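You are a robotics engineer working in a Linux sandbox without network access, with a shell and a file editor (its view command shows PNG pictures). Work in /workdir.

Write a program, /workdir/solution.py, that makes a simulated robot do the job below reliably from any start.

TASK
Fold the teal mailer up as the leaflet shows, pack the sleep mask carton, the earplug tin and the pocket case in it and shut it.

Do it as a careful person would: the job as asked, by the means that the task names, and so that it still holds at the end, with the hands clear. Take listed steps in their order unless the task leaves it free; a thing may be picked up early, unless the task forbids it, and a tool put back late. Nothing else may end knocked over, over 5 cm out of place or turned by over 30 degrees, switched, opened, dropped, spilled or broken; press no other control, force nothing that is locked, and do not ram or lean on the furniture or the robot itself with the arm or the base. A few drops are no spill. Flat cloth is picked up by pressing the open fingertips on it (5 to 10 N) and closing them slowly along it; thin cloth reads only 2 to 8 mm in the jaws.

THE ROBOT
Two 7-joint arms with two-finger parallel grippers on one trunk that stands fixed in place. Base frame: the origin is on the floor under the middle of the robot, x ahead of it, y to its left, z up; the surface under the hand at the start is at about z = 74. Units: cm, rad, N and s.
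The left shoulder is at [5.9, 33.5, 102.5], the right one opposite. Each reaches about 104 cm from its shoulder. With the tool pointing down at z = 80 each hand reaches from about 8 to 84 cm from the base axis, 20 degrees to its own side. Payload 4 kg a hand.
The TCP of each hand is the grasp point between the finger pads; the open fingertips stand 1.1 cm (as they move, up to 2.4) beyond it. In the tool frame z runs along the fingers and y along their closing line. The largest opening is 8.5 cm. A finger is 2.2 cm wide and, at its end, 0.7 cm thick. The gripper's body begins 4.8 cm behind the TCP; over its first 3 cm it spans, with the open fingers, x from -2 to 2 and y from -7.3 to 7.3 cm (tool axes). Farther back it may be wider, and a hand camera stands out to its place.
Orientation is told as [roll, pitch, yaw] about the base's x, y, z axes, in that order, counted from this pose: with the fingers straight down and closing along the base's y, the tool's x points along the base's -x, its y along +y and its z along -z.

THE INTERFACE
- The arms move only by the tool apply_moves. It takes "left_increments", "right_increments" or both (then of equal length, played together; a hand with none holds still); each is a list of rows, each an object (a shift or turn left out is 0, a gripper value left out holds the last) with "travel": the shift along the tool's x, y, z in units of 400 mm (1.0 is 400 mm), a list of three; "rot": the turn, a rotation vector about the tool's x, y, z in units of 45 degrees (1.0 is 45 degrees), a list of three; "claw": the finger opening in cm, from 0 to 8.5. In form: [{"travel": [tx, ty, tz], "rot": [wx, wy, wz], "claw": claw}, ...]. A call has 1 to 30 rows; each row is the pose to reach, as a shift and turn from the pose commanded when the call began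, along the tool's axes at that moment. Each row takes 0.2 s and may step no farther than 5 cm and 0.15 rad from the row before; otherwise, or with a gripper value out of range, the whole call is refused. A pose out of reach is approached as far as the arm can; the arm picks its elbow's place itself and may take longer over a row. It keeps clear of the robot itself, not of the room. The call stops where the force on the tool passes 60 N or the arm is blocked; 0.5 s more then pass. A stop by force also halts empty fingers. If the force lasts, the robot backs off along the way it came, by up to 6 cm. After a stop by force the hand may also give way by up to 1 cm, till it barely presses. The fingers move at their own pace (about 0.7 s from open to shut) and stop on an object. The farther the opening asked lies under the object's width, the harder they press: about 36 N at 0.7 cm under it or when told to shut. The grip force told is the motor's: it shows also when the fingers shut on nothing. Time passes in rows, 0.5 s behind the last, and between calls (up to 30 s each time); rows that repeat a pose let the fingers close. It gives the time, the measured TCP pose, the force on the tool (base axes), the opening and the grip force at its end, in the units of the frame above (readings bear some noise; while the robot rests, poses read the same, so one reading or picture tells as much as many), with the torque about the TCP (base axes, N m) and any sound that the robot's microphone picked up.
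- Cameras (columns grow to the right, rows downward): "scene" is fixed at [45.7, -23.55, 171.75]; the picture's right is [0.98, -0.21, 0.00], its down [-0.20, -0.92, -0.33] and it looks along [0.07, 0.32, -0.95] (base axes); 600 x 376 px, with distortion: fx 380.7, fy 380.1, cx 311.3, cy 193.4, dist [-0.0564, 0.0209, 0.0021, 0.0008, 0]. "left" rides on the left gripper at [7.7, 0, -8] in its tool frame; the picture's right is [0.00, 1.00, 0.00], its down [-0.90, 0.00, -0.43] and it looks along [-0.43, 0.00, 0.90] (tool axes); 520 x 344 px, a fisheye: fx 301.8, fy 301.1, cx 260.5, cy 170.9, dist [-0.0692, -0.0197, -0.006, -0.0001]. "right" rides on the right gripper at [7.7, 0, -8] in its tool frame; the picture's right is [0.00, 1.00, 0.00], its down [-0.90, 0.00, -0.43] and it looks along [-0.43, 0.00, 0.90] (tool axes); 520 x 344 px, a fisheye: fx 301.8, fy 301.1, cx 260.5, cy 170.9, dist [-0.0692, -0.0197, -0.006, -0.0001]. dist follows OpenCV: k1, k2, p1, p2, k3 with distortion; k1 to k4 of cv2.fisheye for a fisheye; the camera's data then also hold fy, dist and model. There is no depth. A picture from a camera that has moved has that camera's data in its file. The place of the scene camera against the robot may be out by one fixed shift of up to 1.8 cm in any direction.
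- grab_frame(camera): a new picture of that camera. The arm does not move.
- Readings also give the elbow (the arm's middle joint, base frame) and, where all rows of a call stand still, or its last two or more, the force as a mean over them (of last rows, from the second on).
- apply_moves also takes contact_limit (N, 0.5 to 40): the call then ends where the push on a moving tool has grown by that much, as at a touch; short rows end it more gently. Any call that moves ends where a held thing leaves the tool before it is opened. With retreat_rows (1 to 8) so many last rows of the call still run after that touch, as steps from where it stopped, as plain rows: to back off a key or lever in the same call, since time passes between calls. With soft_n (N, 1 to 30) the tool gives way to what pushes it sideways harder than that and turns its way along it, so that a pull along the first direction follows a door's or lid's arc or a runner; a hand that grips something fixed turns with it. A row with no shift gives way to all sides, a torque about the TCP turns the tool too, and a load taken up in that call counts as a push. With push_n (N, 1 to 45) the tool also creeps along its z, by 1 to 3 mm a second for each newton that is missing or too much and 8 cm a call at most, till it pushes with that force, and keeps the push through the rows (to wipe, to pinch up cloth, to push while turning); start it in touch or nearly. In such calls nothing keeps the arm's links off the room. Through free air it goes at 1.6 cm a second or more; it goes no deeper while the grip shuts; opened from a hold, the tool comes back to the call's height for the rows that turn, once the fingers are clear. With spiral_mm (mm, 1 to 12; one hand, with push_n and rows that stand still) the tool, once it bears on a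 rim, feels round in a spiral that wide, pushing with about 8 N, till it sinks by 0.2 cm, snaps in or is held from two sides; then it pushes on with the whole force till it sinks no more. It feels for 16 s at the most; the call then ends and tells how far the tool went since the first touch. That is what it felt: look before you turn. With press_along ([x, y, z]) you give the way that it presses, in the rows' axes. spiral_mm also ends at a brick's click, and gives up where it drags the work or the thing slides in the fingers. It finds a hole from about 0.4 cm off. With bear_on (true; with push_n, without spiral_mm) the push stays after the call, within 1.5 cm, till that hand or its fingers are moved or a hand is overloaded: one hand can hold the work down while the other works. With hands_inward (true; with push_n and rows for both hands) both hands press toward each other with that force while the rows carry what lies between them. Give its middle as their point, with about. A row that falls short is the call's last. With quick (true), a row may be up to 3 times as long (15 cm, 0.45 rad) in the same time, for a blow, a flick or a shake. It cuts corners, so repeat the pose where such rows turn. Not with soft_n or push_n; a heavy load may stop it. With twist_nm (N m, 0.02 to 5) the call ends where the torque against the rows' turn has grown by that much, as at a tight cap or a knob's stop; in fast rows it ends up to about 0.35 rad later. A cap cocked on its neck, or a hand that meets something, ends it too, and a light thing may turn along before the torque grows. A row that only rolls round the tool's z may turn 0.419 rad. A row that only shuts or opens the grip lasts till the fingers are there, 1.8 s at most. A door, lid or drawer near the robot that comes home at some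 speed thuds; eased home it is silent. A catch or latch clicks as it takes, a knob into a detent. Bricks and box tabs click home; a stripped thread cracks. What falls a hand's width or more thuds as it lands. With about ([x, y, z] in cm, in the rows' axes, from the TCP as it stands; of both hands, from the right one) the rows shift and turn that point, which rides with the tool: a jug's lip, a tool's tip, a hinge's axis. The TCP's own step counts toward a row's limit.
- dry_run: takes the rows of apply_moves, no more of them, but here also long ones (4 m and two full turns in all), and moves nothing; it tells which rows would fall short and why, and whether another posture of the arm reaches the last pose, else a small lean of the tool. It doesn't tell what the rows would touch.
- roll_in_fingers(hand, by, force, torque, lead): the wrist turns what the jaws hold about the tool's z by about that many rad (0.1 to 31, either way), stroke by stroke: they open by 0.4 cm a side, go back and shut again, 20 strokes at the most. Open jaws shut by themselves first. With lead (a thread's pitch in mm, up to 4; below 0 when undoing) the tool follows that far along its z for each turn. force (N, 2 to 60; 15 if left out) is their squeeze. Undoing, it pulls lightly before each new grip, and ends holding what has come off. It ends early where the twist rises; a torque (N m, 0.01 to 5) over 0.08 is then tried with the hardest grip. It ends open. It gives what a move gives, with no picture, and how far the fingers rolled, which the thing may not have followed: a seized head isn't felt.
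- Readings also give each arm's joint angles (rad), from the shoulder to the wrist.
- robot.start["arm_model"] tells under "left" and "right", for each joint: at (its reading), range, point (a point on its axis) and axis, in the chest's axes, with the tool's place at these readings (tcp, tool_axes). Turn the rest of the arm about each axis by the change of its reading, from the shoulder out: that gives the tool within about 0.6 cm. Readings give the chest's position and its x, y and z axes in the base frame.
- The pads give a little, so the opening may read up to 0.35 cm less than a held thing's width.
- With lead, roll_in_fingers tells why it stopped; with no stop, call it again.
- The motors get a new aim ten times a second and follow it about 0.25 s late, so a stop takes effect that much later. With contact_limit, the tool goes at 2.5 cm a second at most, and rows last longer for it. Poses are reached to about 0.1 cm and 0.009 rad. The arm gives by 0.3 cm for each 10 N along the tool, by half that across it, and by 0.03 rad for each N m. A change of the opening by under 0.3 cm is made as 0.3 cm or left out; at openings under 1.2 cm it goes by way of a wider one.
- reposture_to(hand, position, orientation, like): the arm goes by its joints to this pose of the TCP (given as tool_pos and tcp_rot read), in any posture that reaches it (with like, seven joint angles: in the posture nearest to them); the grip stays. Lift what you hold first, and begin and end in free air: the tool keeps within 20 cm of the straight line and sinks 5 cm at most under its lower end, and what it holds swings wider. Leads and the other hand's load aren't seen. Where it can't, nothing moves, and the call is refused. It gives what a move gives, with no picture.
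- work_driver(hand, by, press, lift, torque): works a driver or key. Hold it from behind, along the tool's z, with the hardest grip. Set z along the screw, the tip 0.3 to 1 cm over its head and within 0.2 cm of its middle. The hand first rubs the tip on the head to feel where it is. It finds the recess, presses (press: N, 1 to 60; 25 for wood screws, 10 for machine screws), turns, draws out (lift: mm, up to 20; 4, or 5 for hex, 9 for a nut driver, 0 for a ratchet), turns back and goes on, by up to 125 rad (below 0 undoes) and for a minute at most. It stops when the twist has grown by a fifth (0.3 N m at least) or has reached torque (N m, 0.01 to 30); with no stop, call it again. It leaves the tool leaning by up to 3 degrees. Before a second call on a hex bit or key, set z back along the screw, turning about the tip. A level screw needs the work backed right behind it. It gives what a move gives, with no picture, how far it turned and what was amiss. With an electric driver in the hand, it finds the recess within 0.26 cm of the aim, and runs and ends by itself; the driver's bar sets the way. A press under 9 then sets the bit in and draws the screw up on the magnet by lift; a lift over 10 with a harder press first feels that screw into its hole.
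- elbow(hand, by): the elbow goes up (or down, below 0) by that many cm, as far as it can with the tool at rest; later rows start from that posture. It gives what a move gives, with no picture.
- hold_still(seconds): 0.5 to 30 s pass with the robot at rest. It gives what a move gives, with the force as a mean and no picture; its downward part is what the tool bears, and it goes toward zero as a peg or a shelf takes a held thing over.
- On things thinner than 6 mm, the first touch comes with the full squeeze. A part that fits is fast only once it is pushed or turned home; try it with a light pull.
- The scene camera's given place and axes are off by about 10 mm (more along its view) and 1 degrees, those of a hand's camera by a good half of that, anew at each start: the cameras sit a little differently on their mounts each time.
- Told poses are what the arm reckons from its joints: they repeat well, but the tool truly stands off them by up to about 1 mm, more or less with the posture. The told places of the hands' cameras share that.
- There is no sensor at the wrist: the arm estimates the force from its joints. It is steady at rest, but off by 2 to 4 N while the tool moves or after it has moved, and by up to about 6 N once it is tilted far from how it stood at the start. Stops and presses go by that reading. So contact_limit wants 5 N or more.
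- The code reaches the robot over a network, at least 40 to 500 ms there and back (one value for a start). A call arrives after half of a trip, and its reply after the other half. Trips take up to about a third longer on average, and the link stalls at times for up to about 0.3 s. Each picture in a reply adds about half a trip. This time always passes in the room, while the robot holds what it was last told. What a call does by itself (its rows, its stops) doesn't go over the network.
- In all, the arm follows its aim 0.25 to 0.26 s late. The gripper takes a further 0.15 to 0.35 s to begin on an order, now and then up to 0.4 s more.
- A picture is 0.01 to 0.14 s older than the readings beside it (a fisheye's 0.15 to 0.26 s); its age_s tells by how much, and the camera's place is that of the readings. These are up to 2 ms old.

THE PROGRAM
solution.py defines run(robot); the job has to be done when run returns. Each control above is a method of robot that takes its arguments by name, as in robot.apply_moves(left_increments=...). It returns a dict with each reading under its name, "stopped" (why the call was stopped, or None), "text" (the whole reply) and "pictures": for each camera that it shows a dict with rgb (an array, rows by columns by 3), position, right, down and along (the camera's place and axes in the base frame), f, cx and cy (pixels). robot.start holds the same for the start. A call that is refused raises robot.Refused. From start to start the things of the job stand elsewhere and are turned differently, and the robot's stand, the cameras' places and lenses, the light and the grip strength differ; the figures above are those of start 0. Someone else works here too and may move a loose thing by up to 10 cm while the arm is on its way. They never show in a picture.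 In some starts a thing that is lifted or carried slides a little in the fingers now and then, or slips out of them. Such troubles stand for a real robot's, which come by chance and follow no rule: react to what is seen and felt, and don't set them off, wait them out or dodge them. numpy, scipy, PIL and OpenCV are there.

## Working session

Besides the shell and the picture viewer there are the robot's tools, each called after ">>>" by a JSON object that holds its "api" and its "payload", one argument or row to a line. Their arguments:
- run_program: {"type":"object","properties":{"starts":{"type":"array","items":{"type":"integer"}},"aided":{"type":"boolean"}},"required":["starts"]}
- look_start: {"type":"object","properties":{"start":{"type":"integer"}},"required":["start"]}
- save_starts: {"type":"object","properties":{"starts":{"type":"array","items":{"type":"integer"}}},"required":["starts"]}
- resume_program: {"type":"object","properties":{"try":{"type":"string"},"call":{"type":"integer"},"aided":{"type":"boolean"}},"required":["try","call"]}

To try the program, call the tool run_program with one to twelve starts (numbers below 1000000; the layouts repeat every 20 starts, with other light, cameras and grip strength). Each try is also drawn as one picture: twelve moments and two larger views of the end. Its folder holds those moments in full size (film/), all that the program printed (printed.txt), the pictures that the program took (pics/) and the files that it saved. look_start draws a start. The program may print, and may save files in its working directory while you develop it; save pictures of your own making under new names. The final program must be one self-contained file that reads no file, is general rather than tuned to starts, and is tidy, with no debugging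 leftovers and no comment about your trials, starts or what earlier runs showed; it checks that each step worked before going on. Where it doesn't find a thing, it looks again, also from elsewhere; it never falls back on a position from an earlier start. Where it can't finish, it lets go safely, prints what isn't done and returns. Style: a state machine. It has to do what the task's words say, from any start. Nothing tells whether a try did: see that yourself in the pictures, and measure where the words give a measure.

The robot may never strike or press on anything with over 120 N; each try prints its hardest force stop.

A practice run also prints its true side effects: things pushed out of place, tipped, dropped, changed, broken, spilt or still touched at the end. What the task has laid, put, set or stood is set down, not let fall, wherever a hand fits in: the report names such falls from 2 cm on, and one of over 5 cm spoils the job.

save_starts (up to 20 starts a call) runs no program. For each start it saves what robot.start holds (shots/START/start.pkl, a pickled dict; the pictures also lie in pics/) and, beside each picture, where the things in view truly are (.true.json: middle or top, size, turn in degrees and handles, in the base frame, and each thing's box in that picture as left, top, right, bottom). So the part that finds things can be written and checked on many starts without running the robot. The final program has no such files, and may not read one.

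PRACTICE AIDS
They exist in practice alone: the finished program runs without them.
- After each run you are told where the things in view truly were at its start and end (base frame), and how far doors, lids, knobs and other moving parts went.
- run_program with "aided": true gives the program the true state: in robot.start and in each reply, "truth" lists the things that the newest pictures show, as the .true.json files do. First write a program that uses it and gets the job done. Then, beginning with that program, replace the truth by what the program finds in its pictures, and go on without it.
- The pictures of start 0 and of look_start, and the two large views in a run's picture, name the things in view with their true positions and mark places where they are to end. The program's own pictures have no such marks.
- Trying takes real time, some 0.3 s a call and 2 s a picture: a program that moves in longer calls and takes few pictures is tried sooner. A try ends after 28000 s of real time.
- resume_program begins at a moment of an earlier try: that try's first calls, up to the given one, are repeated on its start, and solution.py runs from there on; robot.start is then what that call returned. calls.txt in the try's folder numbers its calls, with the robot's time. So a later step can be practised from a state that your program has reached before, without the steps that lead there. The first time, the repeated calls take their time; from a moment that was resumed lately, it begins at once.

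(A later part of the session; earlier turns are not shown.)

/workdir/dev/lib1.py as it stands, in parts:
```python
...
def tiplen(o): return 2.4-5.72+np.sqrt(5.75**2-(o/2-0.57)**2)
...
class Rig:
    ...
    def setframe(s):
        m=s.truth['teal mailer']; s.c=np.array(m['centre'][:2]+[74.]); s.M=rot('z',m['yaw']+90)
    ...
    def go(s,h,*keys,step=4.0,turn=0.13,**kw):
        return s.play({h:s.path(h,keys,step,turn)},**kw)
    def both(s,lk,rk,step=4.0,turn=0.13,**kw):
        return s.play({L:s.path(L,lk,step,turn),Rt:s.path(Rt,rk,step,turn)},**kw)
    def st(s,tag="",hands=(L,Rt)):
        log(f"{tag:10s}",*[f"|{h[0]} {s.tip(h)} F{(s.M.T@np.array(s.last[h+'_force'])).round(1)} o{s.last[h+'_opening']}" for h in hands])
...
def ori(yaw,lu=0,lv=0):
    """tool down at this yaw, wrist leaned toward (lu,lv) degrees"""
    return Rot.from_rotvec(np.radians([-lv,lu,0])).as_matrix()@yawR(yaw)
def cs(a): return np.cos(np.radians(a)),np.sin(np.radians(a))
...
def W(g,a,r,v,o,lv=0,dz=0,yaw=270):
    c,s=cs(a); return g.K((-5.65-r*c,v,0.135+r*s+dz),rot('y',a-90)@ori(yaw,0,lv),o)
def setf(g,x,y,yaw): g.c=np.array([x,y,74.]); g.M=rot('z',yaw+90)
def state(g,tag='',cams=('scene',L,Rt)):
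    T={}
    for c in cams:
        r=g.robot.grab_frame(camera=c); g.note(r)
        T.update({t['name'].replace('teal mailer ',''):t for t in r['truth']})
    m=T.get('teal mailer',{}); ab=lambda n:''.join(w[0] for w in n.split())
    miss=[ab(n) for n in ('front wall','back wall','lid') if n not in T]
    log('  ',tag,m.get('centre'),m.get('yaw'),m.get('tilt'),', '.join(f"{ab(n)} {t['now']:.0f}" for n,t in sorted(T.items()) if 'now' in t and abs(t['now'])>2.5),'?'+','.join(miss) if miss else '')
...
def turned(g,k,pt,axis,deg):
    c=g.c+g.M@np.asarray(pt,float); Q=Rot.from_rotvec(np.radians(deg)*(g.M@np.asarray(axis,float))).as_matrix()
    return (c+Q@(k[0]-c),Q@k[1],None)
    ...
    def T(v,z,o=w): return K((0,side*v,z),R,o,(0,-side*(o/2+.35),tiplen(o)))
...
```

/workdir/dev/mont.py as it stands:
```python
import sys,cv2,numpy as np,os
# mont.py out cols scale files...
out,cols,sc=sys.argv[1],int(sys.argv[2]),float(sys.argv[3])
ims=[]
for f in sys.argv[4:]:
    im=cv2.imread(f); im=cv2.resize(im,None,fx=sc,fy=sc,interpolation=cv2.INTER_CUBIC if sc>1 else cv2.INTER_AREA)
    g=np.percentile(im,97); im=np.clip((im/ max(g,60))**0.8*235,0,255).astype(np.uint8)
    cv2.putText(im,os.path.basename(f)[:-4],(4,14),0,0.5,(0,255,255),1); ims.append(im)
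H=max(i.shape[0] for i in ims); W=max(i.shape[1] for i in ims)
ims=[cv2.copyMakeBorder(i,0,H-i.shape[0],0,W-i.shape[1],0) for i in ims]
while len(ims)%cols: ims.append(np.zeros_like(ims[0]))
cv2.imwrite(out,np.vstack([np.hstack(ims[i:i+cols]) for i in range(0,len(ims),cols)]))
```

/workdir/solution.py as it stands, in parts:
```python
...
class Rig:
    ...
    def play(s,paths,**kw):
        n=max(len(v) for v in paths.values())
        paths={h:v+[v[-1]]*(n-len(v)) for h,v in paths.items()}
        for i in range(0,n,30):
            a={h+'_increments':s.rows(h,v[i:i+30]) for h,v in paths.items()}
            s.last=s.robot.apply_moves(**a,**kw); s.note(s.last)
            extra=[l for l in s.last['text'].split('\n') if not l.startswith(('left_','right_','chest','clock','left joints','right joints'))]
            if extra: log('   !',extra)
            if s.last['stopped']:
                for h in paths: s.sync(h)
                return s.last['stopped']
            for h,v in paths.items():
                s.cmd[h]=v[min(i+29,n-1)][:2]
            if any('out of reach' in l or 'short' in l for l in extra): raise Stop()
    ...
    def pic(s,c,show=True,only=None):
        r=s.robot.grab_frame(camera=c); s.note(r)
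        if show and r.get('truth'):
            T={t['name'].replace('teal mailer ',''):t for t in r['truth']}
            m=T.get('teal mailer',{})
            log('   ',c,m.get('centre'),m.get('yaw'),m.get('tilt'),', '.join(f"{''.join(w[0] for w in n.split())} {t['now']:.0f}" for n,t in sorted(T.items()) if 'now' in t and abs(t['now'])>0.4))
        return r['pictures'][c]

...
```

>>> {"api": "resume_program", "payload": {
  "try": "020_start11",
  "call": 62,
  "aided": true
}}

```text
start 11: the program ran to its end; ended at 156 s after 57 calls; force stops 0; side effects: order box front is still touched; picture: runs/027_start11/film.png
truly, at the start (base frame, cm): teal mailer middle [48.5, 13.8, 74.1], turned -94.0 degrees; sleep mask carton middle [53.1, -23.8, 75.3], turned 148.0 degrees; teal mailer inside top [48.9, 13.8, 74.3], turned -94.0 degrees; earplug tin middle [57.2, -17.5, 75.3], turned 136.0 degrees; pocket case middle [60.8, -11.5, 75.3], turned 152.0 degrees; teal mailer left outer wall middle [49.4, 25.8, 74.1], turned to -0.0 degrees (shut 90.0, open 0.0); teal mailer left wall top middle [49.6, 29.3, 74.1], turned to 0.0 degrees (shut 90.0, open 0.0); teal mailer left back ear middle [57.9, 24.2, 74.1], turned to 0.0 degrees (shut 90.0, open 0.0); teal mailer left front ear middle [40.6, 25.4, 74.1], turned to -0.0 degrees (shut 90.0, open 0.0); teal mailer back wall middle [57.3, 13.2, 74.1], turned to -0.0 degrees (shut 90.0, open 0.0); order tray middle [57.0, -17.9, 74.5], turned 146.0 degrees; teal mailer left inner wall middle [49.9, 32.7, 74.1], turned to 0.0 degrees (shut 90.0, open 0.0); teal mailer front wall middle [39.7, 14.5, 74.1], turned to 0.0 degrees (shut 90.0, open 0.0); teal mailer left lid wing middle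 [66.6, 22.5, 74.1], turned to 0.0 degrees (shut 90.0, open 0.0); teal mailer lid middle [65.9, 12.5, 74.1], turned to -0.0 degrees (shut 90.0, open 0.0); teal mailer right outer wall middle [47.6, 1.9, 74.1], turned to -0.0 degrees (shut 90.0, open 0.0)
truly, at the end (base frame, cm): teal mailer middle [47.7, 13.8, 74.2], turned -96.0 degrees; sleep mask carton middle [53.1, -23.8, 75.3], turned 148.0 degrees; teal mailer inside top [48.1, 13.8, 74.3], turned -96.0 degrees; earplug tin middle [57.2, -17.5, 75.3], turned 136.0 degrees; pocket case middle [60.8, -11.5, 75.3], turned 152.0 degrees; teal mailer front wall middle [42.0, 14.4, 77.3], turned to 89.9 degrees (shut 90.0, open 0.0); teal mailer right front ear middle [40.9, 3.5, 77.2], turned to -1.4 degrees (shut 90.0, open 0.0); teal mailer left inner wall middle [49.6, 32.6, 74.2], turned to 0.4 degrees (shut 90.0, open 0.0); teal mailer left wall top middle [49.2, 29.2, 74.2], turned to -0.5 degrees (shut 90.0, open 0.0); teal mailer left outer wall middle [48.9, 25.8, 74.2], turned to 0.1 degrees (shut 90.0, open 0.0); teal mailer right outer wall middle [46.4, 1.9, 74.2], turned to 0.2 degrees (shut 90.0, open 0.0); teal mailer left front ear middle [45.4, 22.8, 77.2], turned to 85.0 degrees (shut 90.0, open 0.0); teal mailer right wall top middle [46.1, -1.6, 74.2], turned to 0.0 degrees (shut 90.0, open 0.0); teal mailer back wall middle [53.8, 13.2, 77.3], turned to 80.4 degrees (shut 90.0, open 0.0); teal mailer left back ear middle [56.2, 23.6, 76.9], turned to -32.6 degrees (shut 90.0, open 0.0); teal mailer right back ear middle [54.0, 2.5, 76.9], turned to -32.2 degrees (shut 90.0, open 0.0)
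truly, parts that move: teal mailer left outer wall turns from 90 (shut) to 0 (open) degrees: -0 at the start, -0 to 1.9 on the way, 0.1 at the end; teal mailer left wall top turns from 90 (shut) to 0 (open) degrees: 0 at the start, -0.5 to 1.9 on the way, -0.5 at the end; teal mailer left back ear turns from 90 (shut) to 0 (open) degrees: 0 at the start, -59.7 to 0 on the way, -32.6 at the end; teal mailer left front ear turns from 90 (shut) to 0 (open) degrees: -0 at the start, -1.2 to 163.4 on the way, 85 at the end; teal mailer back wall turns from 90 (shut) to 0 (open) degrees: -0 at the start, -0 to 158.2 on the way, 80.4 at the end; teal mailer left inner wall turns from 90 (shut) to 0 (open) degrees: 0 at the start, 0 to 1.4 on the way, 0.4 at the end; teal mailer front wall turns from 90 (shut) to 0 (open) degrees: 0 at the start, 0 to 90.4 on the way, 89.9 at the end; teal mailer left lid wing turns from 90 (shut) to 0 (open) degrees: 0 at the start, 0 to 0 on the way, 0 at the end
```

```bash
cd /workdir; dev/lg
```

```text
runs/027_start11
a 154      |r [ 1.65 -2.89  4.48] F[4.9 0.6 9. ] o0.0
    [47.8, 13.9, 74.1] -96.0 0 bw 142, fw 73, lbe -11, rbe -11, rlw 21 
a 162      |r [ 1.29 -2.88  4.04] F[ 5.5 -0.7 15. ] o0.0
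    [47.8, 13.9, 74.1] -96.0 0 bw 147, fw 73, lbe -22, rbe -22, rlw 21 
a 170      |r [ 1.03 -2.9   3.66] F[ 4.9 -2.6 22.1] o0.0
    [47.7, 13.9, 74.1] -96.0 0 bw 151, fw 72, lbe -34, rbe -34, rlw 18 
a 178      |r [ 0.81 -2.87  3.3 ] F[ 2.7 -5.3 28.4] o0.0
    [47.7, 13.9, 74.1] -96.0 0 bw 158, fw 62, lbe -60, l -3, rbe -60, rlw 10 
   rest [47.8, 13.9, 74.2] -96.0 0 bw 92, fw 58, lbe -32, rlw 15 
   unpinned [47.8, 13.9, 74.2] -96.0 0 lbe -32, rlw 15 ?fw,bw
pinch      |r [-5.76 -4.35  3.33] F[-2.4  3.4  1.9] o0.27
    [47.6, 13.9, 74.2] -96.0 0 bw 88, fw 90, rbe -32, rlw 15 
    [47.8, 13.7, 74.2] -97.0 0 bw 79, fw 90, lbe -38 
   rest [47.7, 13.8, 74.2] -96.0 0 bw 80, fw 90, lbe -33 ?l
    [47.6, 13.8, 74.2] -95.0 0 bw 80, fw 90, lbe -33, lfe 163, rbe -32 ?l
   rest [47.7, 13.8, 74.2] -96.0 0 bw 80, fw 90, lbe -33, lfe 85, rbe -32 ?l
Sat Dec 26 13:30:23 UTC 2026
```

```bash
cd /workdir; sed -n '/^def main/,$p' runs/024_start11/solution.py; sed -n 151,205p runs/024_start11/calls.txt | sed 's/ s / /; s/apply_moves/M/; s/grab_frame/g/' | tr '\n' ';'
```

```text
def main(robot):
    g=Rig(robot); setf(g,48.4,14.1,-94); K=g.K
    g.go(L,W(g,88,3,4.5,5,30),W(g,85,12,10,5,30),K((-3,24,14),ori(180,0,50),0),K((5,24,12),ori(90,0,65),0))
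    g.go(Rt,K((-2,-22,22),ori(-180,0,-40),6),W(g,80,14,-9,6,-20,yaw=-270),W(g,80,10,-6,6,-20,yaw=-270))
    state(g); g.setframe()
    g.go(Rt,W(g,80,3,-4.5,5,-20,yaw=-270),W(g,80,3,-4.5,0,-20,yaw=-270)); g.go(Rt,W(g,90,2.9,-4.5,0,-20,yaw=-270)); g.st('pinch',[Rt]); state(g); g.setframe()
    ear(g,L,1,1,168,u0=6.0)
    ear(g,L,-1,1,160)
    g.go(L,K((0,20,16),ori(180,0,30),7),K((0,14,16),ori(270,0,12),7))
    g.go(Rt,W(g,90,3,-4.5,4,-20,yaw=-270),W(g,85,14,-8,5,-20,yaw=-270),K((-4,-22,22),ori(-180,0,-30),6),K((-2,-26,18),ori(-90,0,-30),5))
    state(g); g.setframe()
    press_ears(g,L,1)
    g.setframe()
    roll_side(g,Rt,-1)
151 165.2 g;152 171.9 M;153 178.1 M;154 178.3 g;155 178.8 g;156 179.1 g;157 181.8 M;158 183.0 M;159 183.3 g;160 183.7 g;161 184.1 g;162 186.4 M;163 187.9 M;164 189.5 M;165 191.1 M;166 192.6 M;167 192.9 g;168 195.1 M;169 196.4 M;170 196.7 g;171 197.1 g;172 197.5 g;173 200.0 M;174 201.6 M;175 203.1 M;176 204.7 M;177 206.2 M;178 206.5 g;179 208.6 M;180 209.9 M;181 210.2 g;182 210.6 g;183 211.0 g;184 217.1 M;185 224.3 M;186 224.5 g;187 224.9 g;188 225.3 g;189 227.0 M;190 228.6 M;191 228.9 g;192 229.3 g;193 229.7 g;194 232.8 M;195 233.1 g;196 233.5 g;197 233.9 g;198 238.0 M;199 240.5 M;200 240.8 g;201 241.2 g;202 241.6 g;203 243.1 M;204 243.3 g;205 243.8 g;
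```

```bash
cd /workdir; cat >> dev/lib1.py <<'E'
def pinch_front(g,h,a=74,lean=20,v=3.3):
    side=1 if h==L else -1; yaw=270*side; v=v*side; lv=lean*side
    g.go(h,W(g,a,14,v,5,lv,yaw=yaw),W(g,a,8,v,5,lv,yaw=yaw),W(g,a,3,v,5,lv,yaw=yaw))
    g.go(h,W(g,a,3,v,0,lv,yaw=yaw)); g.go(h,W(g,90,3,v,0,lv,yaw=yaw)); g.st('pinch',[h]); state(g)
def unpinch(g,h,a=88,lean=20,v=3.3):
    side=1 if h==L else -1; yaw=270*side; v=v*side; lv=lean*side
    g.go(h,W(g,a,3,v,None,lv,yaw=yaw)); g.go(h,W(g,a,3,v,4,lv,yaw=yaw)); g.go(h,W(g,a,3,v,4,lv,yaw=yaw),W(g,a,13,v+2*side,4,lv,yaw=yaw))
def TT(g,side,v,z,o=5): return g.K((0,side*v,z),ori(0),o,(0,-side*(o/2+.35),tiplen(o)))
def roll_half(g,h,side,w=5):
    K=g.K; T=lambda v,z: TT(g,side,v,z)
    g.go(h,K((0,side*26,14),ori(45*side,0,30*side),w),T(22,10),T(21,6.5))
    g.go(h,*[T(8.83+1.2+13*cs(a)[0],13*cs(a)[1]-2.3) for a in (45,55,65,75,85)],step=2); state(g,'up')
    g.go(h,T(8.2,10.6),T(6.5,9.8),T(5.2,8.4),T(4.7,6.4),step=1); g.st('half',[h]); state(g,cams=('scene',h))
def roll_end(g,h,side):
    K=g.K; T=lambda v,z: TT(g,side,v,z); R=ori(0)
    for v,z in ((4.7,5),(4.7,3.5)):
        g.go(h,T(v,z),step=1); g.st(f'{v} {z}',[h]); state(g,cams=('scene',h))
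    for o in (3,1.8,1.2,0):
        v=8.48-max(0,o-1)*0.23
        g.go(h,K((0,side*v,2.2),R,o,(0,0,tiplen(max(o,1)))),step=1); g.st(f'o {o}',[h]); state(g,cams=('scene',h))
    g.go(h,K((0,side*8.48,2.2),R,3)); g.go(h,K((0,side*8.48,2.2),R,3),K((0,side*8.48,12),R,3)); state(g,'open')
def press_ears(g,h,side,lv=15):
    K=g.K
    def P(o,z): return K((0,side*8.8,z),ori(270*side,0,lv*side),o,(0,0,tiplen(o)))
    g.go(h,P(7.1,13),P(7.1,7.5)); state(g,'above')
    g.go(h,P(7.1,6.7),P(7.1,5.9),step=0.5); g.st('touch',[h]); state(g)
    g.go(h,*[P(7.1-3.4*t,5.9-1.5*t) for t in np.linspace(0.125,1,8)]); g.st('drawn',[h]); state(g)
E
cat > dev/exp.py <<'E'
def main(robot):
    g=Rig(robot); setf(g,48.5,14.4,-94); K=g.K
    unpinch(g,Rt,80,20,4.5)
    g.both([K((0,20,16),ori(180,0,30),5),K((-6,10,16),ori(270,0,15),5)],[K((-4,-22,22),ori(-180,0,-30),6),K((-2,-26,18),ori(-90,0,-30),5)])
    state(g); g.setframe()
    pinch_front(g,L); g.setframe()
    roll_half(g,Rt,-1)
    unpinch(g,L); state(g,'let go')
    press_ears(g,L,1)
    roll_end(g,Rt,-1)
E
cat dev/lib1.py dev/exp.py > solution.py
```

```text
(no output)
```

>>> {"api": "resume_program", "payload": {
  "try": "024_start11",
  "call": 183,
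  "aided": true
}}

```text
start 11: the program ran to its end; ended at 279 s after 62 calls; force stops 0; side effects: order box left front ear is still touched; order box left back ear is still touched; order box left dust is still touched; picture: runs/028_start11/film.png
truly, at the start (base frame, cm): teal mailer middle [48.5, 13.8, 74.1], turned -94.0 degrees; sleep mask carton middle [53.1, -23.8, 75.3], turned 148.0 degrees; teal mailer inside top [48.9, 13.8, 74.3], turned -94.0 degrees; earplug tin middle [57.2, -17.5, 75.3], turned 136.0 degrees; pocket case middle [60.8, -11.5, 75.3], turned 152.0 degrees; teal mailer left outer wall middle [49.4, 25.8, 74.1], turned to -0.0 degrees (shut 90.0, open 0.0); teal mailer left wall top middle [49.6, 29.3, 74.1], turned to 0.0 degrees (shut 90.0, open 0.0); teal mailer left back ear middle [57.9, 24.2, 74.1], turned to 0.0 degrees (shut 90.0, open 0.0); teal mailer left front ear middle [40.6, 25.4, 74.1], turned to -0.0 degrees (shut 90.0, open 0.0); teal mailer back wall middle [57.3, 13.2, 74.1], turned to -0.0 degrees (shut 90.0, open 0.0); order tray middle [57.0, -17.9, 74.5], turned 146.0 degrees; teal mailer left inner wall middle [49.9, 32.7, 74.1], turned to 0.0 degrees (shut 90.0, open 0.0); teal mailer front wall middle [39.7, 14.5, 74.1], turned to 0.0 degrees (shut 90.0, open 0.0); teal mailer left lid wing middle [66.6, 22.5, 74.1], turned to 0.0 degrees (shut 90.0, open 0.0); teal mailer lid middle [65.9, 12.5, 74.1], turned to -0.0 degrees (shut 90.0, open 0.0); teal mailer right outer wall middle [47.6, 1.9, 74.1], turned to -0.0 degrees (shut 90.0, open 0.0)
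truly, at the end (base frame, cm): teal mailer middle [48.5, 14.2, 74.4], turned -94.0 degrees; sleep mask carton middle [53.1, -23.8, 75.3], turned 148.0 degrees; teal mailer inside top [48.9, 14.1, 74.5], turned -94.0 degrees; earplug tin middle [57.2, -17.5, 75.3], turned 136.0 degrees; pocket case middle [60.8, -11.5, 75.3], turned 152.0 degrees; teal mailer left back ear middle [52.3, 22.8, 77.1], turned to 82.0 degrees (shut 90.0, open 0.0); teal mailer left front ear middle [46.1, 22.7, 77.1], turned to 95.3 degrees (shut 90.0, open 0.0); teal mailer right lid wing middle [53.6, 4.1, 86.4], turned to 12.3 degrees (shut 90.0, open 0.0); teal mailer right inner wall middle [47.9, 4.5, 81.4], turned to 62.6 degrees (shut 90.0, open 0.0); teal mailer left outer wall middle [49.4, 26.1, 74.2], turned to 1.7 degrees (shut 90.0, open 0.0); teal mailer left lid wing middle [55.7, 24.0, 85.9], turned to -4.8 degrees (shut 90.0, open 0.0); teal mailer left wall top middle [49.6, 29.6, 74.2], turned to 1.0 degrees (shut 90.0, open 0.0); teal mailer right wall top middle [47.7, 1.6, 79.9], turned to 43.0 degrees (shut 90.0, open 0.0); teal mailer lid middle [54.8, 14.0, 86.1], turned to -7.4 degrees (shut 90.0, open 0.0); teal mailer right front ear middle [44.9, 5.9, 77.5], turned to 88.1 degrees (shut 90.0, open 0.0); teal mailer right back ear middle [51.1, 5.4, 77.6], turned to 87.0 degrees (shut 90.0, open 0.0)
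truly, parts that move: teal mailer left outer wall turns from 90 (shut) to 0 (open) degrees: -0 at the start, -0 to 1.7 on the way, 1.7 at the end; teal mailer left wall top turns from 90 (shut) to 0 (open) degrees: 0 at the start, 0 to 1.2 on the way, 1 at the end; teal mailer left back ear turns from 90 (shut) to 0 (open) degrees: 0 at the start, -3.6 to 156.1 on the way, 82 at the end; teal mailer left front ear turns from 90 (shut) to 0 (open) degrees: -0 at the start, -1.1 to 162.1 on the way, 95.3 at the end; teal mailer back wall turns from 90 (shut) to 0 (open) degrees: -0 at the start, -0 to 84.8 on the way, 73 at the end; teal mailer left inner wall turns from 90 (shut) to 0 (open) degrees: 0 at the start, 0 to 0.9 on the way, 0.8 at the end; teal mailer front wall turns from 90 (shut) to 0 (open) degrees: 0 at the start, 0 to 90.3 on the way, 87.8 at the end; teal mailer left lid wing turns from 90 (shut) to 0 (open) degrees: 0 at the start, -5.3 to 0 on the way, -4.8 at the end
```

```bash
cd /workdir; dev/lg
```

```text
runs/028_start11
    [48.4, 14.5, 74.1] -94.0 0 fw 74, lbe 81, lfe 85 ?bw
pinch      |l [-5.59  3.31  3.22] F[-2.1 -1.6  1. ] o0.27
    [48.5, 14.5, 74.2] -94.0 0 bw 72, fw 90, lbe 81, lfe 85, rbe 79, rfe 87, row 43 
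   up [48.5, 14.5, 74.2] -94.0 0 bw 72, fw 90, lbe 81, lfe 85, rbe 86, rfe 89, riw 3, rlw 12, row 81, rwt 4 ?l
half       |r [-0.01 -7.47  6.25] F[-1.  -1.   4.5] o5.05
    [48.5, 14.6, 74.2] -93.0 0 bw 73, fw 90, lbe 81, lfe 85, rbe 100, rfe 90, riw 32, rlw 12, row 90, rwt 63 
   let go [48.5, 14.5, 74.1] -94.0 0 bw 73, fw 88, lbe 81, lfe 85, rbe 100, rfe 90, riw 32, rlw 12, row 90, rwt 63 
   above [48.5, 14.5, 74.1] -94.0 0 fw 88, lbe 81, lfe 85, rbe 100, rfe 90, riw 32, rlw 12, row 90, rwt 63 ?bw,l
touch      |l [0.09 8.54 5.4 ] F[-0.5 -3.5  7.4] o7.18
    [48.5, 14.5, 74.1] -94.0 0 lbe 80, lfe 85, rbe 98, rfe 90, riw 31, rlw 12, row 90, rwt 66 ?fw,bw,l
drawn      |l [0.25 8.76 5.09] F[-3.  -1.6 14. ] o3.95
    [48.5, 14.5, 74.1] -94.0 0 lbe 83, lfe 96, llw -5, rbe 90, rfe 90, riw 30, rlw 12, row 90, rwt 67 ?fw,bw,l
4.7 5      |r [-0.04 -7.52  4.83] F[-0.   0.2  6. ] o5.05
    [48.5, 14.5, 74.1] -94.0 0 lbe 83, lfe 97, llw -5, rbe 90, rfe 90, riw 49, rlw 12, row 90, rwt 69 ?fw,bw,l
4.7 3.5    |r [-0.05 -7.59  3.19] F[-1.   1.5  4.4] o5.05
    [48.5, 14.5, 74.1] -94.0 0 lbe 83, lfe 97, llw -5, rbe 90, rfe 90, riw 65, rlw 12, row 90, rwt 71 ?fw,bw,l
o 3        |r [ 0.01 -8.    2.18] F[-3.8  1.5  3. ] o3.04
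    [48.5, 14.5, 74.1] -94.0 0 lbe 83, lfe 97, llw -5, rbe 89, rfe 89, riw 84, rlw 12, row 88, rwt 76 ?fw,bw,l
o 1.8      |r [-0.1  -8.22  2.2 ] F[-4.2  2.6  0.4] o1.86
    [48.5, 14.5, 74.2] -94.0 0 lbe 83, lfe 97, llw -5, rbe 90, rfe 90, riw 95, rlw 12, row 89, rwt 75 ?fw,bw,l
o 1.2      |r [-0.02 -8.33  2.24] F[-3.4  3.   0.7] o1.41
    [48.5, 14.4, 74.2] -94.0 0 lbe 83, lfe 96, llw -5, rbe 90, rfe 90, riw 103, rlw 12, row 90, rwt 71 ?fw,bw,l
o 0        |r [-0.02 -8.58  2.26] F[-2.4 -2.1  0.8] o0.91
    [48.5, 14.4, 74.2] -94.0 0 lbe 83, lfe 96, llw -5, rbe 90, rfe 90, riw 111, rlw 12, row 90, rwt 69 ?fw,bw,l
   open [48.5, 14.2, 74.4] -94.0 1 lbe 82, lfe 95, llw -5, l -7, rbe 87, rfe 88, riw 63, rlw 12, rwt 43 ?fw,bw
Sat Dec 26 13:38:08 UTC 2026
```

```bash
cd /workdir; sed -n 183,250p runs/028_start11/calls.txt | sed 's/ s / /; s/apply_moves/M/; s/grab_frame/g/' | tr '\n' ';'
cat >> dev/lib1.py <<'E'
def press_ears(g,h,side,lv=62):
    K=g.K
    def P(o,z,v=7.7): return K((0,side*v,z),ori(90*side,0,lv*side),o,(-1.1,0,tiplen(o)))
    g.go(h,K((-3,side*18,16),ori(180*side,0,30*side),7.1),P(7.1,9,16),P(7.1,7.3)); state(g,'above')
    g.go(h,P(7.1,6.2),P(7.1,5.4),step=0.5); g.st('touch',[h]); state(g)
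    g.go(h,*[P(7.1-3.6*t,5.4-1.1*t) for t in np.linspace(0.125,1,8)]); g.st('drawn',[h]); state(g)
E
cat > dev/exp.py <<'E'
def main(robot):
    g=Rig(robot); setf(g,48.5,14.5,-94); K=g.K
    press_ears(g,L,1)
    roll_end(g,Rt,-1)
E
cat dev/lib1.py dev/exp.py > solution.py
```

```text
183 211.0 g;184 212.3 M;185 213.7 M;186 215.2 M;187 221.2 M;188 221.5 g;189 221.9 g;190 222.3 g;191 224.7 M;192 226.5 M;193 228.4 M;194 228.6 g;195 229.0 g;196 229.4 g;197 233.5 M;198 236.1 M;199 236.4 g;200 236.8 g;201 237.2 g;202 240.1 M;203 240.3 g;204 240.7 g;205 241.8 M;206 243.4 M;207 245.0 M;208 245.2 g;209 245.6 g;210 246.0 g;211 247.7 M;212 248.0 g;213 248.4 g;214 248.8 g;215 250.5 M;216 250.8 g;217 251.2 g;218 251.6 g;219 259.7 M;220 259.9 g;221 260.3 g;222 260.7 g;223 262.0 M;224 262.3 g;225 262.7 g;226 264.0 M;227 264.2 g;228 264.6 g;229 265.9 M;230 266.2 g;231 266.6 g;232 268.2 M;233 268.5 g;234 268.9 g;235 270.5 M;236 270.8 g;237 271.2 g;238 273.2 M;239 273.4 g;240 273.8 g;241 275.6 M;242 277.3 M;243 277.5 g;244 277.9 g;245 278.3 g;
```

>>> {"api": "resume_program", "payload": {
  "try": "028_start11",
  "call": 210,
  "aided": true
}}

```text
start 11: the program ran to its end; ended at 280 s after 35 calls; force stops 0; side effects: none; picture: runs/029_start11/film.png
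truly, at the start (base frame, cm): teal mailer middle [48.5, 13.8, 74.1], turned -94.0 degrees; sleep mask carton middle [53.1, -23.8, 75.3], turned 148.0 degrees; teal mailer inside top [48.9, 13.8, 74.3], turned -94.0 degrees; earplug tin middle [57.2, -17.5, 75.3], turned 136.0 degrees; pocket case middle [60.8, -11.5, 75.3], turned 152.0 degrees; teal mailer left outer wall middle [49.4, 25.8, 74.1], turned to -0.0 degrees (shut 90.0, open 0.0); teal mailer left wall top middle [49.6, 29.3, 74.1], turned to 0.0 degrees (shut 90.0, open 0.0); teal mailer left back ear middle [57.9, 24.2, 74.1], turned to 0.0 degrees (shut 90.0, open 0.0); teal mailer left front ear middle [40.6, 25.4, 74.1], turned to -0.0 degrees (shut 90.0, open 0.0); teal mailer back wall middle [57.3, 13.2, 74.1], turned to -0.0 degrees (shut 90.0, open 0.0); order tray middle [57.0, -17.9, 74.5], turned 146.0 degrees; teal mailer left inner wall middle [49.9, 32.7, 74.1], turned to 0.0 degrees (shut 90.0, open 0.0); teal mailer front wall middle [39.7, 14.5, 74.1], turned to 0.0 degrees (shut 90.0, open 0.0); teal mailer left lid wing middle [66.6, 22.5, 74.1], turned to 0.0 degrees (shut 90.0, open 0.0); teal mailer lid middle [65.9, 12.5, 74.1], turned to -0.0 degrees (shut 90.0, open 0.0); teal mailer right outer wall middle [47.6, 1.9, 74.1], turned to -0.0 degrees (shut 90.0, open 0.0)
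truly, at the end (base frame, cm): teal mailer middle [48.1, 14.6, 74.1], turned -96.0 degrees; sleep mask carton middle [53.1, -23.8, 75.3], turned 148.0 degrees; teal mailer inside top [48.5, 14.6, 74.3], turned -96.0 degrees; earplug tin middle [57.2, -17.5, 75.3], turned 136.0 degrees; pocket case middle [60.8, -11.5, 75.3], turned 152.0 degrees; teal mailer left back ear middle [53.4, 23.7, 77.7], turned to 63.4 degrees (shut 90.0, open 0.0); teal mailer left front ear middle [44.9, 24.5, 77.7], turned to 66.1 degrees (shut 90.0, open 0.0); teal mailer left outer wall middle [49.4, 26.5, 74.2], turned to 0.5 degrees (shut 90.0, open 0.0); teal mailer right inner wall middle [47.0, 4.6, 81.2], turned to 65.4 degrees (shut 90.0, open 0.0); teal mailer right lid wing middle [55.3, 3.8, 85.7], turned to 12.2 degrees (shut 90.0, open 0.0); teal mailer left wall top middle [49.8, 30.0, 74.2], turned to 0.9 degrees (shut 90.0, open 0.0); teal mailer right wall top middle [46.7, 1.9, 79.5], turned to 35.3 degrees (shut 90.0, open 0.0); teal mailer left lid wing middle [57.9, 23.6, 85.5], turned to 0.0 degrees (shut 90.0, open 0.0); teal mailer right back ear middle [51.1, 5.3, 77.7], turned to 79.6 degrees (shut 90.0, open 0.0); teal mailer left inner wall middle [50.1, 33.4, 74.3], turned to 1.0 degrees (shut 90.0, open 0.0); teal mailer right front ear middle [43.1, 6.5, 77.7], turned to 86.6 degrees (shut 90.0, open 0.0)
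truly, parts that move: teal mailer left outer wall turns from 90 (shut) to 0 (open) degrees: -0 at the start, -0 to 0.5 on the way, 0.5 at the end; teal mailer left wall top turns from 90 (shut) to 0 (open) degrees: 0 at the start, 0 to 1.1 on the way, 0.9 at the end; teal mailer left back ear turns from 90 (shut) to 0 (open) degrees: 0 at the start, 0 to 81.3 on the way, 63.4 at the end; teal mailer left front ear turns from 90 (shut) to 0 (open) degrees: -0 at the start, -0 to 84.8 on the way, 66.1 at the end; teal mailer back wall turns from 90 (shut) to 0 (open) degrees: -0 at the start, -0 to 74.4 on the way, 74.4 at the end; teal mailer left inner wall turns from 90 (shut) to 0 (open) degrees: 0 at the start, 0 to 1 on the way, 1 at the end; teal mailer front wall turns from 90 (shut) to 0 (open) degrees: 0 at the start, 0 to 91.5 on the way, 76.9 at the end; teal mailer left lid wing turns from 90 (shut) to 0 (open) degrees: 0 at the start, 0 to 0 on the way, 0 at the end
```

```bash
cd /workdir; dev/lg
```

```text
runs/029_start11
   above [48.5, 14.5, 74.1] -94.0 0 fw 88, lbe 81, lfe 85, rbe 100, rfe 90, riw 32, rlw 12, row 90, rwt 63 ?bw,l
touch      |l [0.11 6.42 6.33] F[-1.1 -3.3  8.3] o7.11
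    [48.5, 14.5, 74.1] -94.0 0 lbe 81, lfe 85, rbe 100, rfe 90, riw 32, rlw 12, row 90, rwt 63 ?fw,bw,l
drawn      |l [0.09 7.1  5.36] F[-2.3 -4.4  3. ] o3.5
    [48.5, 14.5, 74.1] -94.0 0 lbe 66, lfe 61, rbe 100, rfe 90, riw 33, rlw 12, row 90, rwt 63 ?fw,bw,l
4.7 5      |r [-0.01 -7.41  4.77] F[-3.4  0.7  5.7] o5.17
    [48.5, 14.5, 74.1] -94.0 0 fw 92, lbe 66, lfe 61, rbe 96, rfe 90, riw 69, rlw 12, row 90, rwt 52 ?bw,l
4.7 3.5    |r [-0.05 -7.34  3.37] F[-1.8  2.2  7.5] o5.36
    [48.5, 14.2, 74.1] -94.0 0 bw 73, fw 77, lbe 62, lfe 64, rbe 89, rfe 89, riw 89, row 88, rwt 47 ?l
o 3        |r [-0.05 -7.47  3.03] F[-3.2  2.  16.7] o4.75
    [48.4, 14.0, 74.1] -94.0 0 bw 74, fw 77, lbe 61, lfe 63, rbe 89, rfe 89, riw 105, row 89, rwt 39 ?l
o 1.8      |r [-0.   -7.66  3.05] F[-3.7  4.7 13.1] o4.64
    [48.5, 13.9, 74.1] -94.0 0 bw 74, fw 77, lbe 60, lfe 61, rbe 89, rfe 89, riw 108, row 89, rwt 38 ?l
o 1.2      |r [-0.   -7.77  3.07] F[-2.7  4.6 14.1] o4.56
    [48.4, 13.8, 74.1] -94.0 0 bw 74, fw 77, lbe 59, lfe 61, rbe 89, rfe 89, riw 109, row 89, rwt 38 ?l
o 0        |r [ 0.01 -7.88  3.04] F[-4.4  2.8 14.9] o4.37
    [48.4, 13.8, 74.1] -94.0 0 fw 77, lbe 59, lfe 61, rbe 89, rfe 89, riw 110, row 89, rwt 40 ?bw,l
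   ! ['stopped in row 4 (right hand): the held thing left the tool; the commanded pose is now the measured one']
   open [48.1, 14.6, 74.1] -96.0 0 lbe 63, lfe 66, rbe 80, rfe 87, riw 65, rlw 12, rwt 35 ?fw,bw,l
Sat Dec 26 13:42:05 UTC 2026
```

```bash
cd /workdir; cat >> dev/lib1.py <<'E'
def press_back_ear(g,h,side,d0,lu=-30,lv=8,a=2.2,depth=0.7):
    K=g.K; R=ori(270*side,lu,lv*side)
    def P(d,dz): c,s=cs(d); return K((5.65-a*c+5.95*s+0.5,side*8.75,0.135+a*s+5.95*c+0.33+dz),R,0)
    g.go(h,K((0,side*11,16),R,0),P(d0,1.5)); state(g,'above')
    g.go(h,P(d0,0.3),P(d0,-0.4),step=0.4); g.st('touch',[h]); state(g)
    g.go(h,*[P(d,-depth) for d in np.linspace(d0-2,-2,8)]); g.st('drawn',[h]); state(g)
E
cat > dev/exp.py <<'E'
def main(robot):
    g=Rig(robot); setf(g,48.5,14.5,-94); K=g.K
    press_back_ear(g,L,1,17)
    roll_end(g,Rt,-1)
E
cat dev/lib1.py dev/exp.py > solution.py
```

```text
(no output)
```

>>> {"api": "resume_program", "payload": {
  "try": "028_start11",
  "call": 210,
  "aided": true
}}

```text
start 11: the program ran to its end; ended at 274 s after 35 calls; force stops 0; side effects: order box left back ear is still touched; picture: runs/030_start11/film.png
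truly, at the start (base frame, cm): teal mailer middle [48.5, 13.8, 74.1], turned -94.0 degrees; sleep mask carton middle [53.1, -23.8, 75.3], turned 148.0 degrees; teal mailer inside top [48.9, 13.8, 74.3], turned -94.0 degrees; earplug tin middle [57.2, -17.5, 75.3], turned 136.0 degrees; pocket case middle [60.8, -11.5, 75.3], turned 152.0 degrees; teal mailer left outer wall middle [49.4, 25.8, 74.1], turned to -0.0 degrees (shut 90.0, open 0.0); teal mailer left wall top middle [49.6, 29.3, 74.1], turned to 0.0 degrees (shut 90.0, open 0.0); teal mailer left back ear middle [57.9, 24.2, 74.1], turned to 0.0 degrees (shut 90.0, open 0.0); teal mailer left front ear middle [40.6, 25.4, 74.1], turned to -0.0 degrees (shut 90.0, open 0.0); teal mailer back wall middle [57.3, 13.2, 74.1], turned to -0.0 degrees (shut 90.0, open 0.0); order tray middle [57.0, -17.9, 74.5], turned 146.0 degrees; teal mailer left inner wall middle [49.9, 32.7, 74.1], turned to 0.0 degrees (shut 90.0, open 0.0); teal mailer front wall middle [39.7, 14.5, 74.1], turned to 0.0 degrees (shut 90.0, open 0.0); teal mailer left lid wing middle [66.6, 22.5, 74.1], turned to 0.0 degrees (shut 90.0, open 0.0); teal mailer lid middle [65.9, 12.5, 74.1], turned to -0.0 degrees (shut 90.0, open 0.0); teal mailer right outer wall middle [47.6, 1.9, 74.1], turned to -0.0 degrees (shut 90.0, open 0.0)
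truly, at the end (base frame, cm): teal mailer middle [48.6, 14.2, 74.3], turned -93.0 degrees; sleep mask carton middle [53.1, -23.8, 75.3], turned 148.0 degrees; teal mailer inside top [49.0, 14.2, 74.4], turned -93.0 degrees; earplug tin middle [57.2, -17.5, 75.3], turned 136.0 degrees; pocket case middle [60.8, -11.5, 75.3], turned 152.0 degrees; teal mailer left lid wing middle [54.7, 24.1, 86.0], turned to 0.0 degrees (shut 90.0, open 0.0); teal mailer left back ear middle [52.3, 23.2, 77.1], turned to 74.9 degrees (shut 90.0, open 0.0); teal mailer right lid wing middle [53.2, 4.1, 86.2], turned to 8.3 degrees (shut 90.0, open 0.0); teal mailer right wall top middle [48.1, 5.5, 80.9], turned to 64.6 degrees (shut 90.0, open 0.0); teal mailer left front ear middle [45.3, 23.2, 77.6], turned to 84.6 degrees (shut 90.0, open 0.0); teal mailer left outer wall middle [49.3, 26.2, 74.2], turned to 1.3 degrees (shut 90.0, open 0.0); teal mailer right inner wall middle [48.3, 8.2, 79.0], turned to 67.1 degrees (shut 90.0, open 0.0); teal mailer lid middle [54.1, 14.1, 86.1], turned to -1.3 degrees (shut 90.0, open 0.0); teal mailer left wall top middle [49.5, 29.7, 74.2], turned to 1.0 degrees (shut 90.0, open 0.0); teal mailer right outer wall middle [48.1, 5.3, 77.6], turned to 87.8 degrees (shut 90.0, open 0.0); teal mailer back wall middle [54.2, 13.9, 77.4], turned to 91.4 degrees (shut 90.0, open 0.0)
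truly, parts that move: teal mailer left outer wall turns from 90 (shut) to 0 (open) degrees: -0 at the start, -0 to 1.3 on the way, 1.3 at the end; teal mailer left wall top turns from 90 (shut) to 0 (open) degrees: 0 at the start, 0 to 1 on the way, 1 at the end; teal mailer left back ear turns from 90 (shut) to 0 (open) degrees: 0 at the start, 0 to 81.3 on the way, 74.9 at the end; teal mailer left front ear turns from 90 (shut) to 0 (open) degrees: -0 at the start, -0 to 84.7 on the way, 84.6 at the end; teal mailer back wall turns from 90 (shut) to 0 (open) degrees: -0 at the start, -0 to 91.4 on the way, 91.4 at the end; teal mailer left inner wall turns from 90 (shut) to 0 (open) degrees: 0 at the start, 0 to 0 on the way, 0 at the end; teal mailer front wall turns from 90 (shut) to 0 (open) degrees: 0 at the start, 0 to 88 on the way, 81.8 at the end; teal mailer left lid wing turns from 90 (shut) to 0 (open) degrees: 0 at the start, 0 to 0 on the way, 0 at the end
```

```bash
cd /workdir; dev/lg
```

```text
runs/030_start11
   above [48.5, 14.5, 74.1] -94.0 0 fw 84, lbe 81, lfe 85, rbe 100, rfe 90, riw 32, rlw 12, row 90, rwt 63 ?bw
touch      |l [5.91 8.78 6.6 ] F[-2.1 -2.1  1.2] o0.0
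    [48.5, 14.5, 74.1] -94.0 0 lbe 79, lfe 85, rbe 100, rfe 90, riw 32, rlw 12, row 90, rwt 63 ?fw,bw
drawn      |l [4.07 8.7  6.17] F[ 0.7 -2.8  7.7] o0.0
    [48.5, 14.5, 74.1] -94.0 0 bw 91, lbe 80, lfe 85, rbe 90, rfe 90, riw 29, rlw 11, row 90, rwt 67 ?fw
4.7 5      |r [ 0.03 -7.47  4.7 ] F[-2.6  1.8  5.7] o5.02
    [48.5, 14.5, 74.1] -94.0 0 bw 91, lbe 80, lfe 85, rfe 90, riw 44, rlw 10, row 90, rwt 75 ?fw
4.7 3.5    |r [-0.06 -7.55  3.15] F[-1.3  1.5  2.9] o5.02
    [48.5, 14.5, 74.1] -94.0 0 bw 91, fw 83, lbe 80, lfe 85, rfe 90, riw 55, rlw 10, row 90, rwt 82 ?l
o 3        |r [-0.05 -8.06  2.08] F[-2.1  3.5  1.6] o3.04
    [48.5, 14.5, 74.1] -94.0 0 bw 91, fw 84, lbe 79, lfe 85, rfe 90, riw 76, rlw 9, row 90, rwt 86 
o 1.8      |r [-0.08 -8.07  2.07] F[-0.1  4.9  0.5] o2.09
    [48.5, 14.4, 74.2] -94.0 0 bw 91, fw 83, lbe 77, lfe 85, rfe 89, riw 82, row 89, rwt 85 
o 1.2      |r [-0.   -8.47  2.23] F[-2.6  0.6  1.4] o1.56
    [48.5, 14.2, 74.2] -93.0 0 bw 91, fw 82, lbe 75, lfe 85, rfe 90, riw 100, row 89, rwt 73 
o 0        |r [-0.02 -8.66  2.15] F[-4.  -2.8  4. ] o0.91
    [48.6, 14.3, 74.2] -94.0 0 bw 91, fw 82, lbe 75, lfe 85, rfe 90, riw 111, row 90, rwt 69 
   open [48.6, 14.2, 74.3] -93.0 1 bw 91, lbe 75, lfe 85, rfe 89, riw 67, rlw 8, row 88, rwt 65 ?fw
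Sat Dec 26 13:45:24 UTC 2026
```

```bash
cd /workdir; tail -16 runs/030_start11/calls.txt | sed 's/ s / /; s/apply_moves/M/; s/grab_frame/g/' | tr '\n' ';'
cat > dev/exp.py <<'E'
def main(robot):
    g=Rig(robot); setf(g,48.55,14.35,-94); K=g.K
    p,R=g.cmd[Rt]
    g.go(Rt,(p,R,1.25)); g.st('1.25',[Rt]); state(g,cams=('scene',Rt))
    base=(p,R)
    for a in (2,4,6,8):
        g.go(Rt,turned(g,base,(0,-8.5,5.5),(-1,0,0),a),turn=0.006); g.st(f'lean {a}',[Rt]); state(g,cams=('scene',Rt))
    g.go(Rt,base,turn=0.01); state(g,cams=('scene',Rt))
    g.go(Rt,(p,R,3)); state(g,cams=('scene',Rt))
E
cat dev/lib1.py dev/exp.py > solution.py
```

```text
230 261.8 g;231 262.1 g;232 263.8 M;233 264.0 g;234 264.4 g;235 266.2 M;236 266.4 g;237 266.8 g;238 268.8 M;239 269.1 g;240 269.5 g;241 271.2 M;242 272.9 M;243 273.2 g;244 273.6 g;245 274.0 g;
```

>>> {"api": "resume_program", "payload": {
  "try": "030_start11",
  "call": 240,
  "aided": true
}}

```text
start 11: the program ran to its end; ended at 288 s after 21 calls; force stops 0; side effects: order box left back ear is still touched; order box right inner is still touched; picture: runs/031_start11/film.png
truly, at the start (base frame, cm): teal mailer middle [48.5, 13.8, 74.1], turned -94.0 degrees; sleep mask carton middle [53.1, -23.8, 75.3], turned 148.0 degrees; teal mailer inside top [48.9, 13.8, 74.3], turned -94.0 degrees; earplug tin middle [57.2, -17.5, 75.3], turned 136.0 degrees; pocket case middle [60.8, -11.5, 75.3], turned 152.0 degrees; teal mailer left outer wall middle [49.4, 25.8, 74.1], turned to -0.0 degrees (shut 90.0, open 0.0); teal mailer left wall top middle [49.6, 29.3, 74.1], turned to 0.0 degrees (shut 90.0, open 0.0); teal mailer left back ear middle [57.9, 24.2, 74.1], turned to 0.0 degrees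 (shut 90.0, open 0.0); teal mailer left front ear middle [40.6, 25.4, 74.1], turned to -0.0 degrees (shut 90.0, open 0.0); teal mailer back wall middle [57.3, 13.2, 74.1], turned to -0.0 degrees (shut 90.0, open 0.0); order tray middle [57.0, -17.9, 74.5], turned 146.0 degrees; teal mailer left inner wall middle [49.9, 32.7, 74.1], turned to 0.0 degrees (shut 90.0, open 0.0); teal mailer front wall middle [39.7, 14.5, 74.1], turned to 0.0 degrees (shut 90.0, open 0.0); teal mailer left lid wing middle [66.6, 22.5, 74.1], turned to 0.0 degrees (shut 90.0, open 0.0); teal mailer lid middle [65.9, 12.5, 74.1], turned to -0.0 degrees (shut 90.0, open 0.0); teal mailer right outer wall middle [47.6, 1.9, 74.1], turned to -0.0 degrees (shut 90.0, open 0.0)
truly, at the end (base frame, cm): teal mailer middle [48.6, 14.2, 74.1], turned -93.0 degrees; sleep mask carton middle [53.1, -23.8, 75.3], turned 148.0 degrees; teal mailer inside top [49.0, 14.2, 74.3], turned -93.0 degrees; earplug tin middle [57.2, -17.5, 75.3], turned 136.0 degrees; pocket case middle [60.8, -11.5, 75.3], turned 152.0 degrees; teal mailer right inner wall middle [48.1, 6.8, 77.7], turned to 96.2 degrees (shut 90.0, open 0.0); teal mailer right outer wall middle [48.1, 5.3, 77.3], turned to 89.0 degrees (shut 90.0, open 0.0); teal mailer right wall top middle [48.1, 5.6, 80.6], turned to 68.3 degrees (shut 90.0, open 0.0); teal mailer right front ear middle [44.5, 5.9, 77.5], turned to 89.3 degrees (shut 90.0, open 0.0); teal mailer right back ear middle [51.2, 5.5, 77.1], turned to 89.5 degrees (shut 90.0, open 0.0); teal mailer left lid wing middle [54.7, 23.9, 86.0], turned to 0.0 degrees (shut 90.0, open 0.0); teal mailer left back ear middle [52.3, 23.2, 77.1], turned to 74.1 degrees (shut 90.0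, open 0.0); teal mailer left front ear middle [45.5, 23.1, 77.5], turned to 84.6 degrees (shut 90.0, open 0.0); teal mailer left outer wall middle [49.3, 26.2, 74.2], turned to 0.4 degrees (shut 90.0, open 0.0); teal mailer right lid wing middle [53.2, 3.9, 86.0], turned to 8.5 degrees (shut 90.0, open 0.0); teal mailer front wall middle [42.5, 14.5, 77.2], turned to 81.8 degrees (shut 90.0, open 0.0)
truly, parts that move: teal mailer left outer wall turns from 90 (shut) to 0 (open) degrees: -0 at the start, -0 to 0.5 on the way, 0.4 at the end; teal mailer left wall top turns from 90 (shut) to 0 (open) degrees: 0 at the start, 0 to 0 on the way, 0 at the end; teal mailer left back ear turns from 90 (shut) to 0 (open) degrees: 0 at the start, 0 to 81.3 on the way, 74.1 at the end; teal mailer left front ear turns from 90 (shut) to 0 (open) degrees: -0 at the start, -0 to 84.7 on the way, 84.6 at the end; teal mailer back wall turns from 90 (shut) to 0 (open) degrees: -0 at the start, -0 to 91.3 on the way, 91.3 at the end; teal mailer left inner wall turns from 90 (shut) to 0 (open) degrees: 0 at the start, 0 to 0 on the way, 0 at the end; teal mailer front wall turns from 90 (shut) to 0 (open) degrees: 0 at the start, 0 to 88 on the way, 81.8 at the end; teal mailer left lid wing turns from 90 (shut) to 0 (open) degrees: 0 at the start, 0 to 0 on the way, 0 at the end
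```

```bash
cd /workdir; dev/lg
```

```text
runs/031_start11
1.25       |r [-0.08 -8.34  2.12] F[-1.9 -0.2  2.7] o1.29
    [48.6, 14.3, 74.1] -94.0 0 bw 91, lbe 75, lfe 85, rbe 90, rfe 90, riw 107, rlw 8, row 90, rwt 69 ?fw,l
lean 2     |r [-0.08 -8.44  2.14] F[-2.7  1.5  1.2] o1.33
    [48.6, 14.3, 74.2] -93.0 0 bw 91, lbe 75, lfe 85, rbe 90, rfe 90, riw 107, rlw 8, row 90, rwt 69 ?fw,l
lean 4     |r [-0.13 -8.51  2.15] F[-1.   2.3  1.3] o1.37
    [48.6, 14.3, 74.2] -94.0 0 bw 91, lbe 75, lfe 85, rbe 90, rfe 90, riw 108, rlw 8, row 90, rwt 70 ?fw,l
lean 6     |r [-0.06 -8.63  2.1 ] F[-0.3  1.9  2.6] o1.44
    [48.6, 14.3, 74.2] -93.0 0 bw 91, lbe 75, lfe 85, rbe 90, rfe 90, riw 109, rlw 8, row 90, rwt 69 ?fw,l
lean 8     |r [-0.08 -8.8   2.13] F[0.4 2.  2. ] o1.41
    [48.6, 14.3, 74.2] -94.0 0 bw 91, lbe 75, lfe 85, rbe 90, rfe 90, riw 111, rlw 8, row 90, rwt 69 ?fw,l
   ! ['stopped in row 6 (right hand): the held thing left the tool; the commanded pose is now the measured one']
    [48.6, 14.3, 74.2] -93.0 0 bw 91, lbe 75, lfe 85, rbe 90, rfe 90, riw 110, rlw 8, row 90, rwt 69 ?fw,l
    [48.6, 14.2, 74.1] -93.0 0 fw 82, lbe 74, lfe 85, rbe 90, rfe 89, riw 96, rlw 8, row 89, rwt 68 ?bw,l
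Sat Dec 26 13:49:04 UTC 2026
```

```bash
cd /workdir; ls runs/031_start11/pics | tr '\n' ' '; ls runs/030_start11/pics | grep left.png | tr '\n' ' '; python3 dev/mont.py tmp/m.png 2 1.4 $(ls runs/031_start11/pics/*right.png | tail -2) $(ls runs/030_start11/pics/*left.png | tail -2)
```

```text
283_right.json 283_right.png 285_scene.json 285_scene.png 286_right.json 286_right.png 288_scene.json 288_scene.png 289_right.json 289_right.png 291_scene.json 291_scene.png 292_right.json 292_right.png 294_scene.json 294_scene.png 295_right.json 295_right.png 297_scene.json 297_scene.png 298_right.json 298_right.png 300_scene.json 300_scene.png 301_right.json 301_right.png 303_scene.json 303_scene.png 304_right.json 304_right.png 254_left.png 258_left.png 262_left.png 285_left.png 
```

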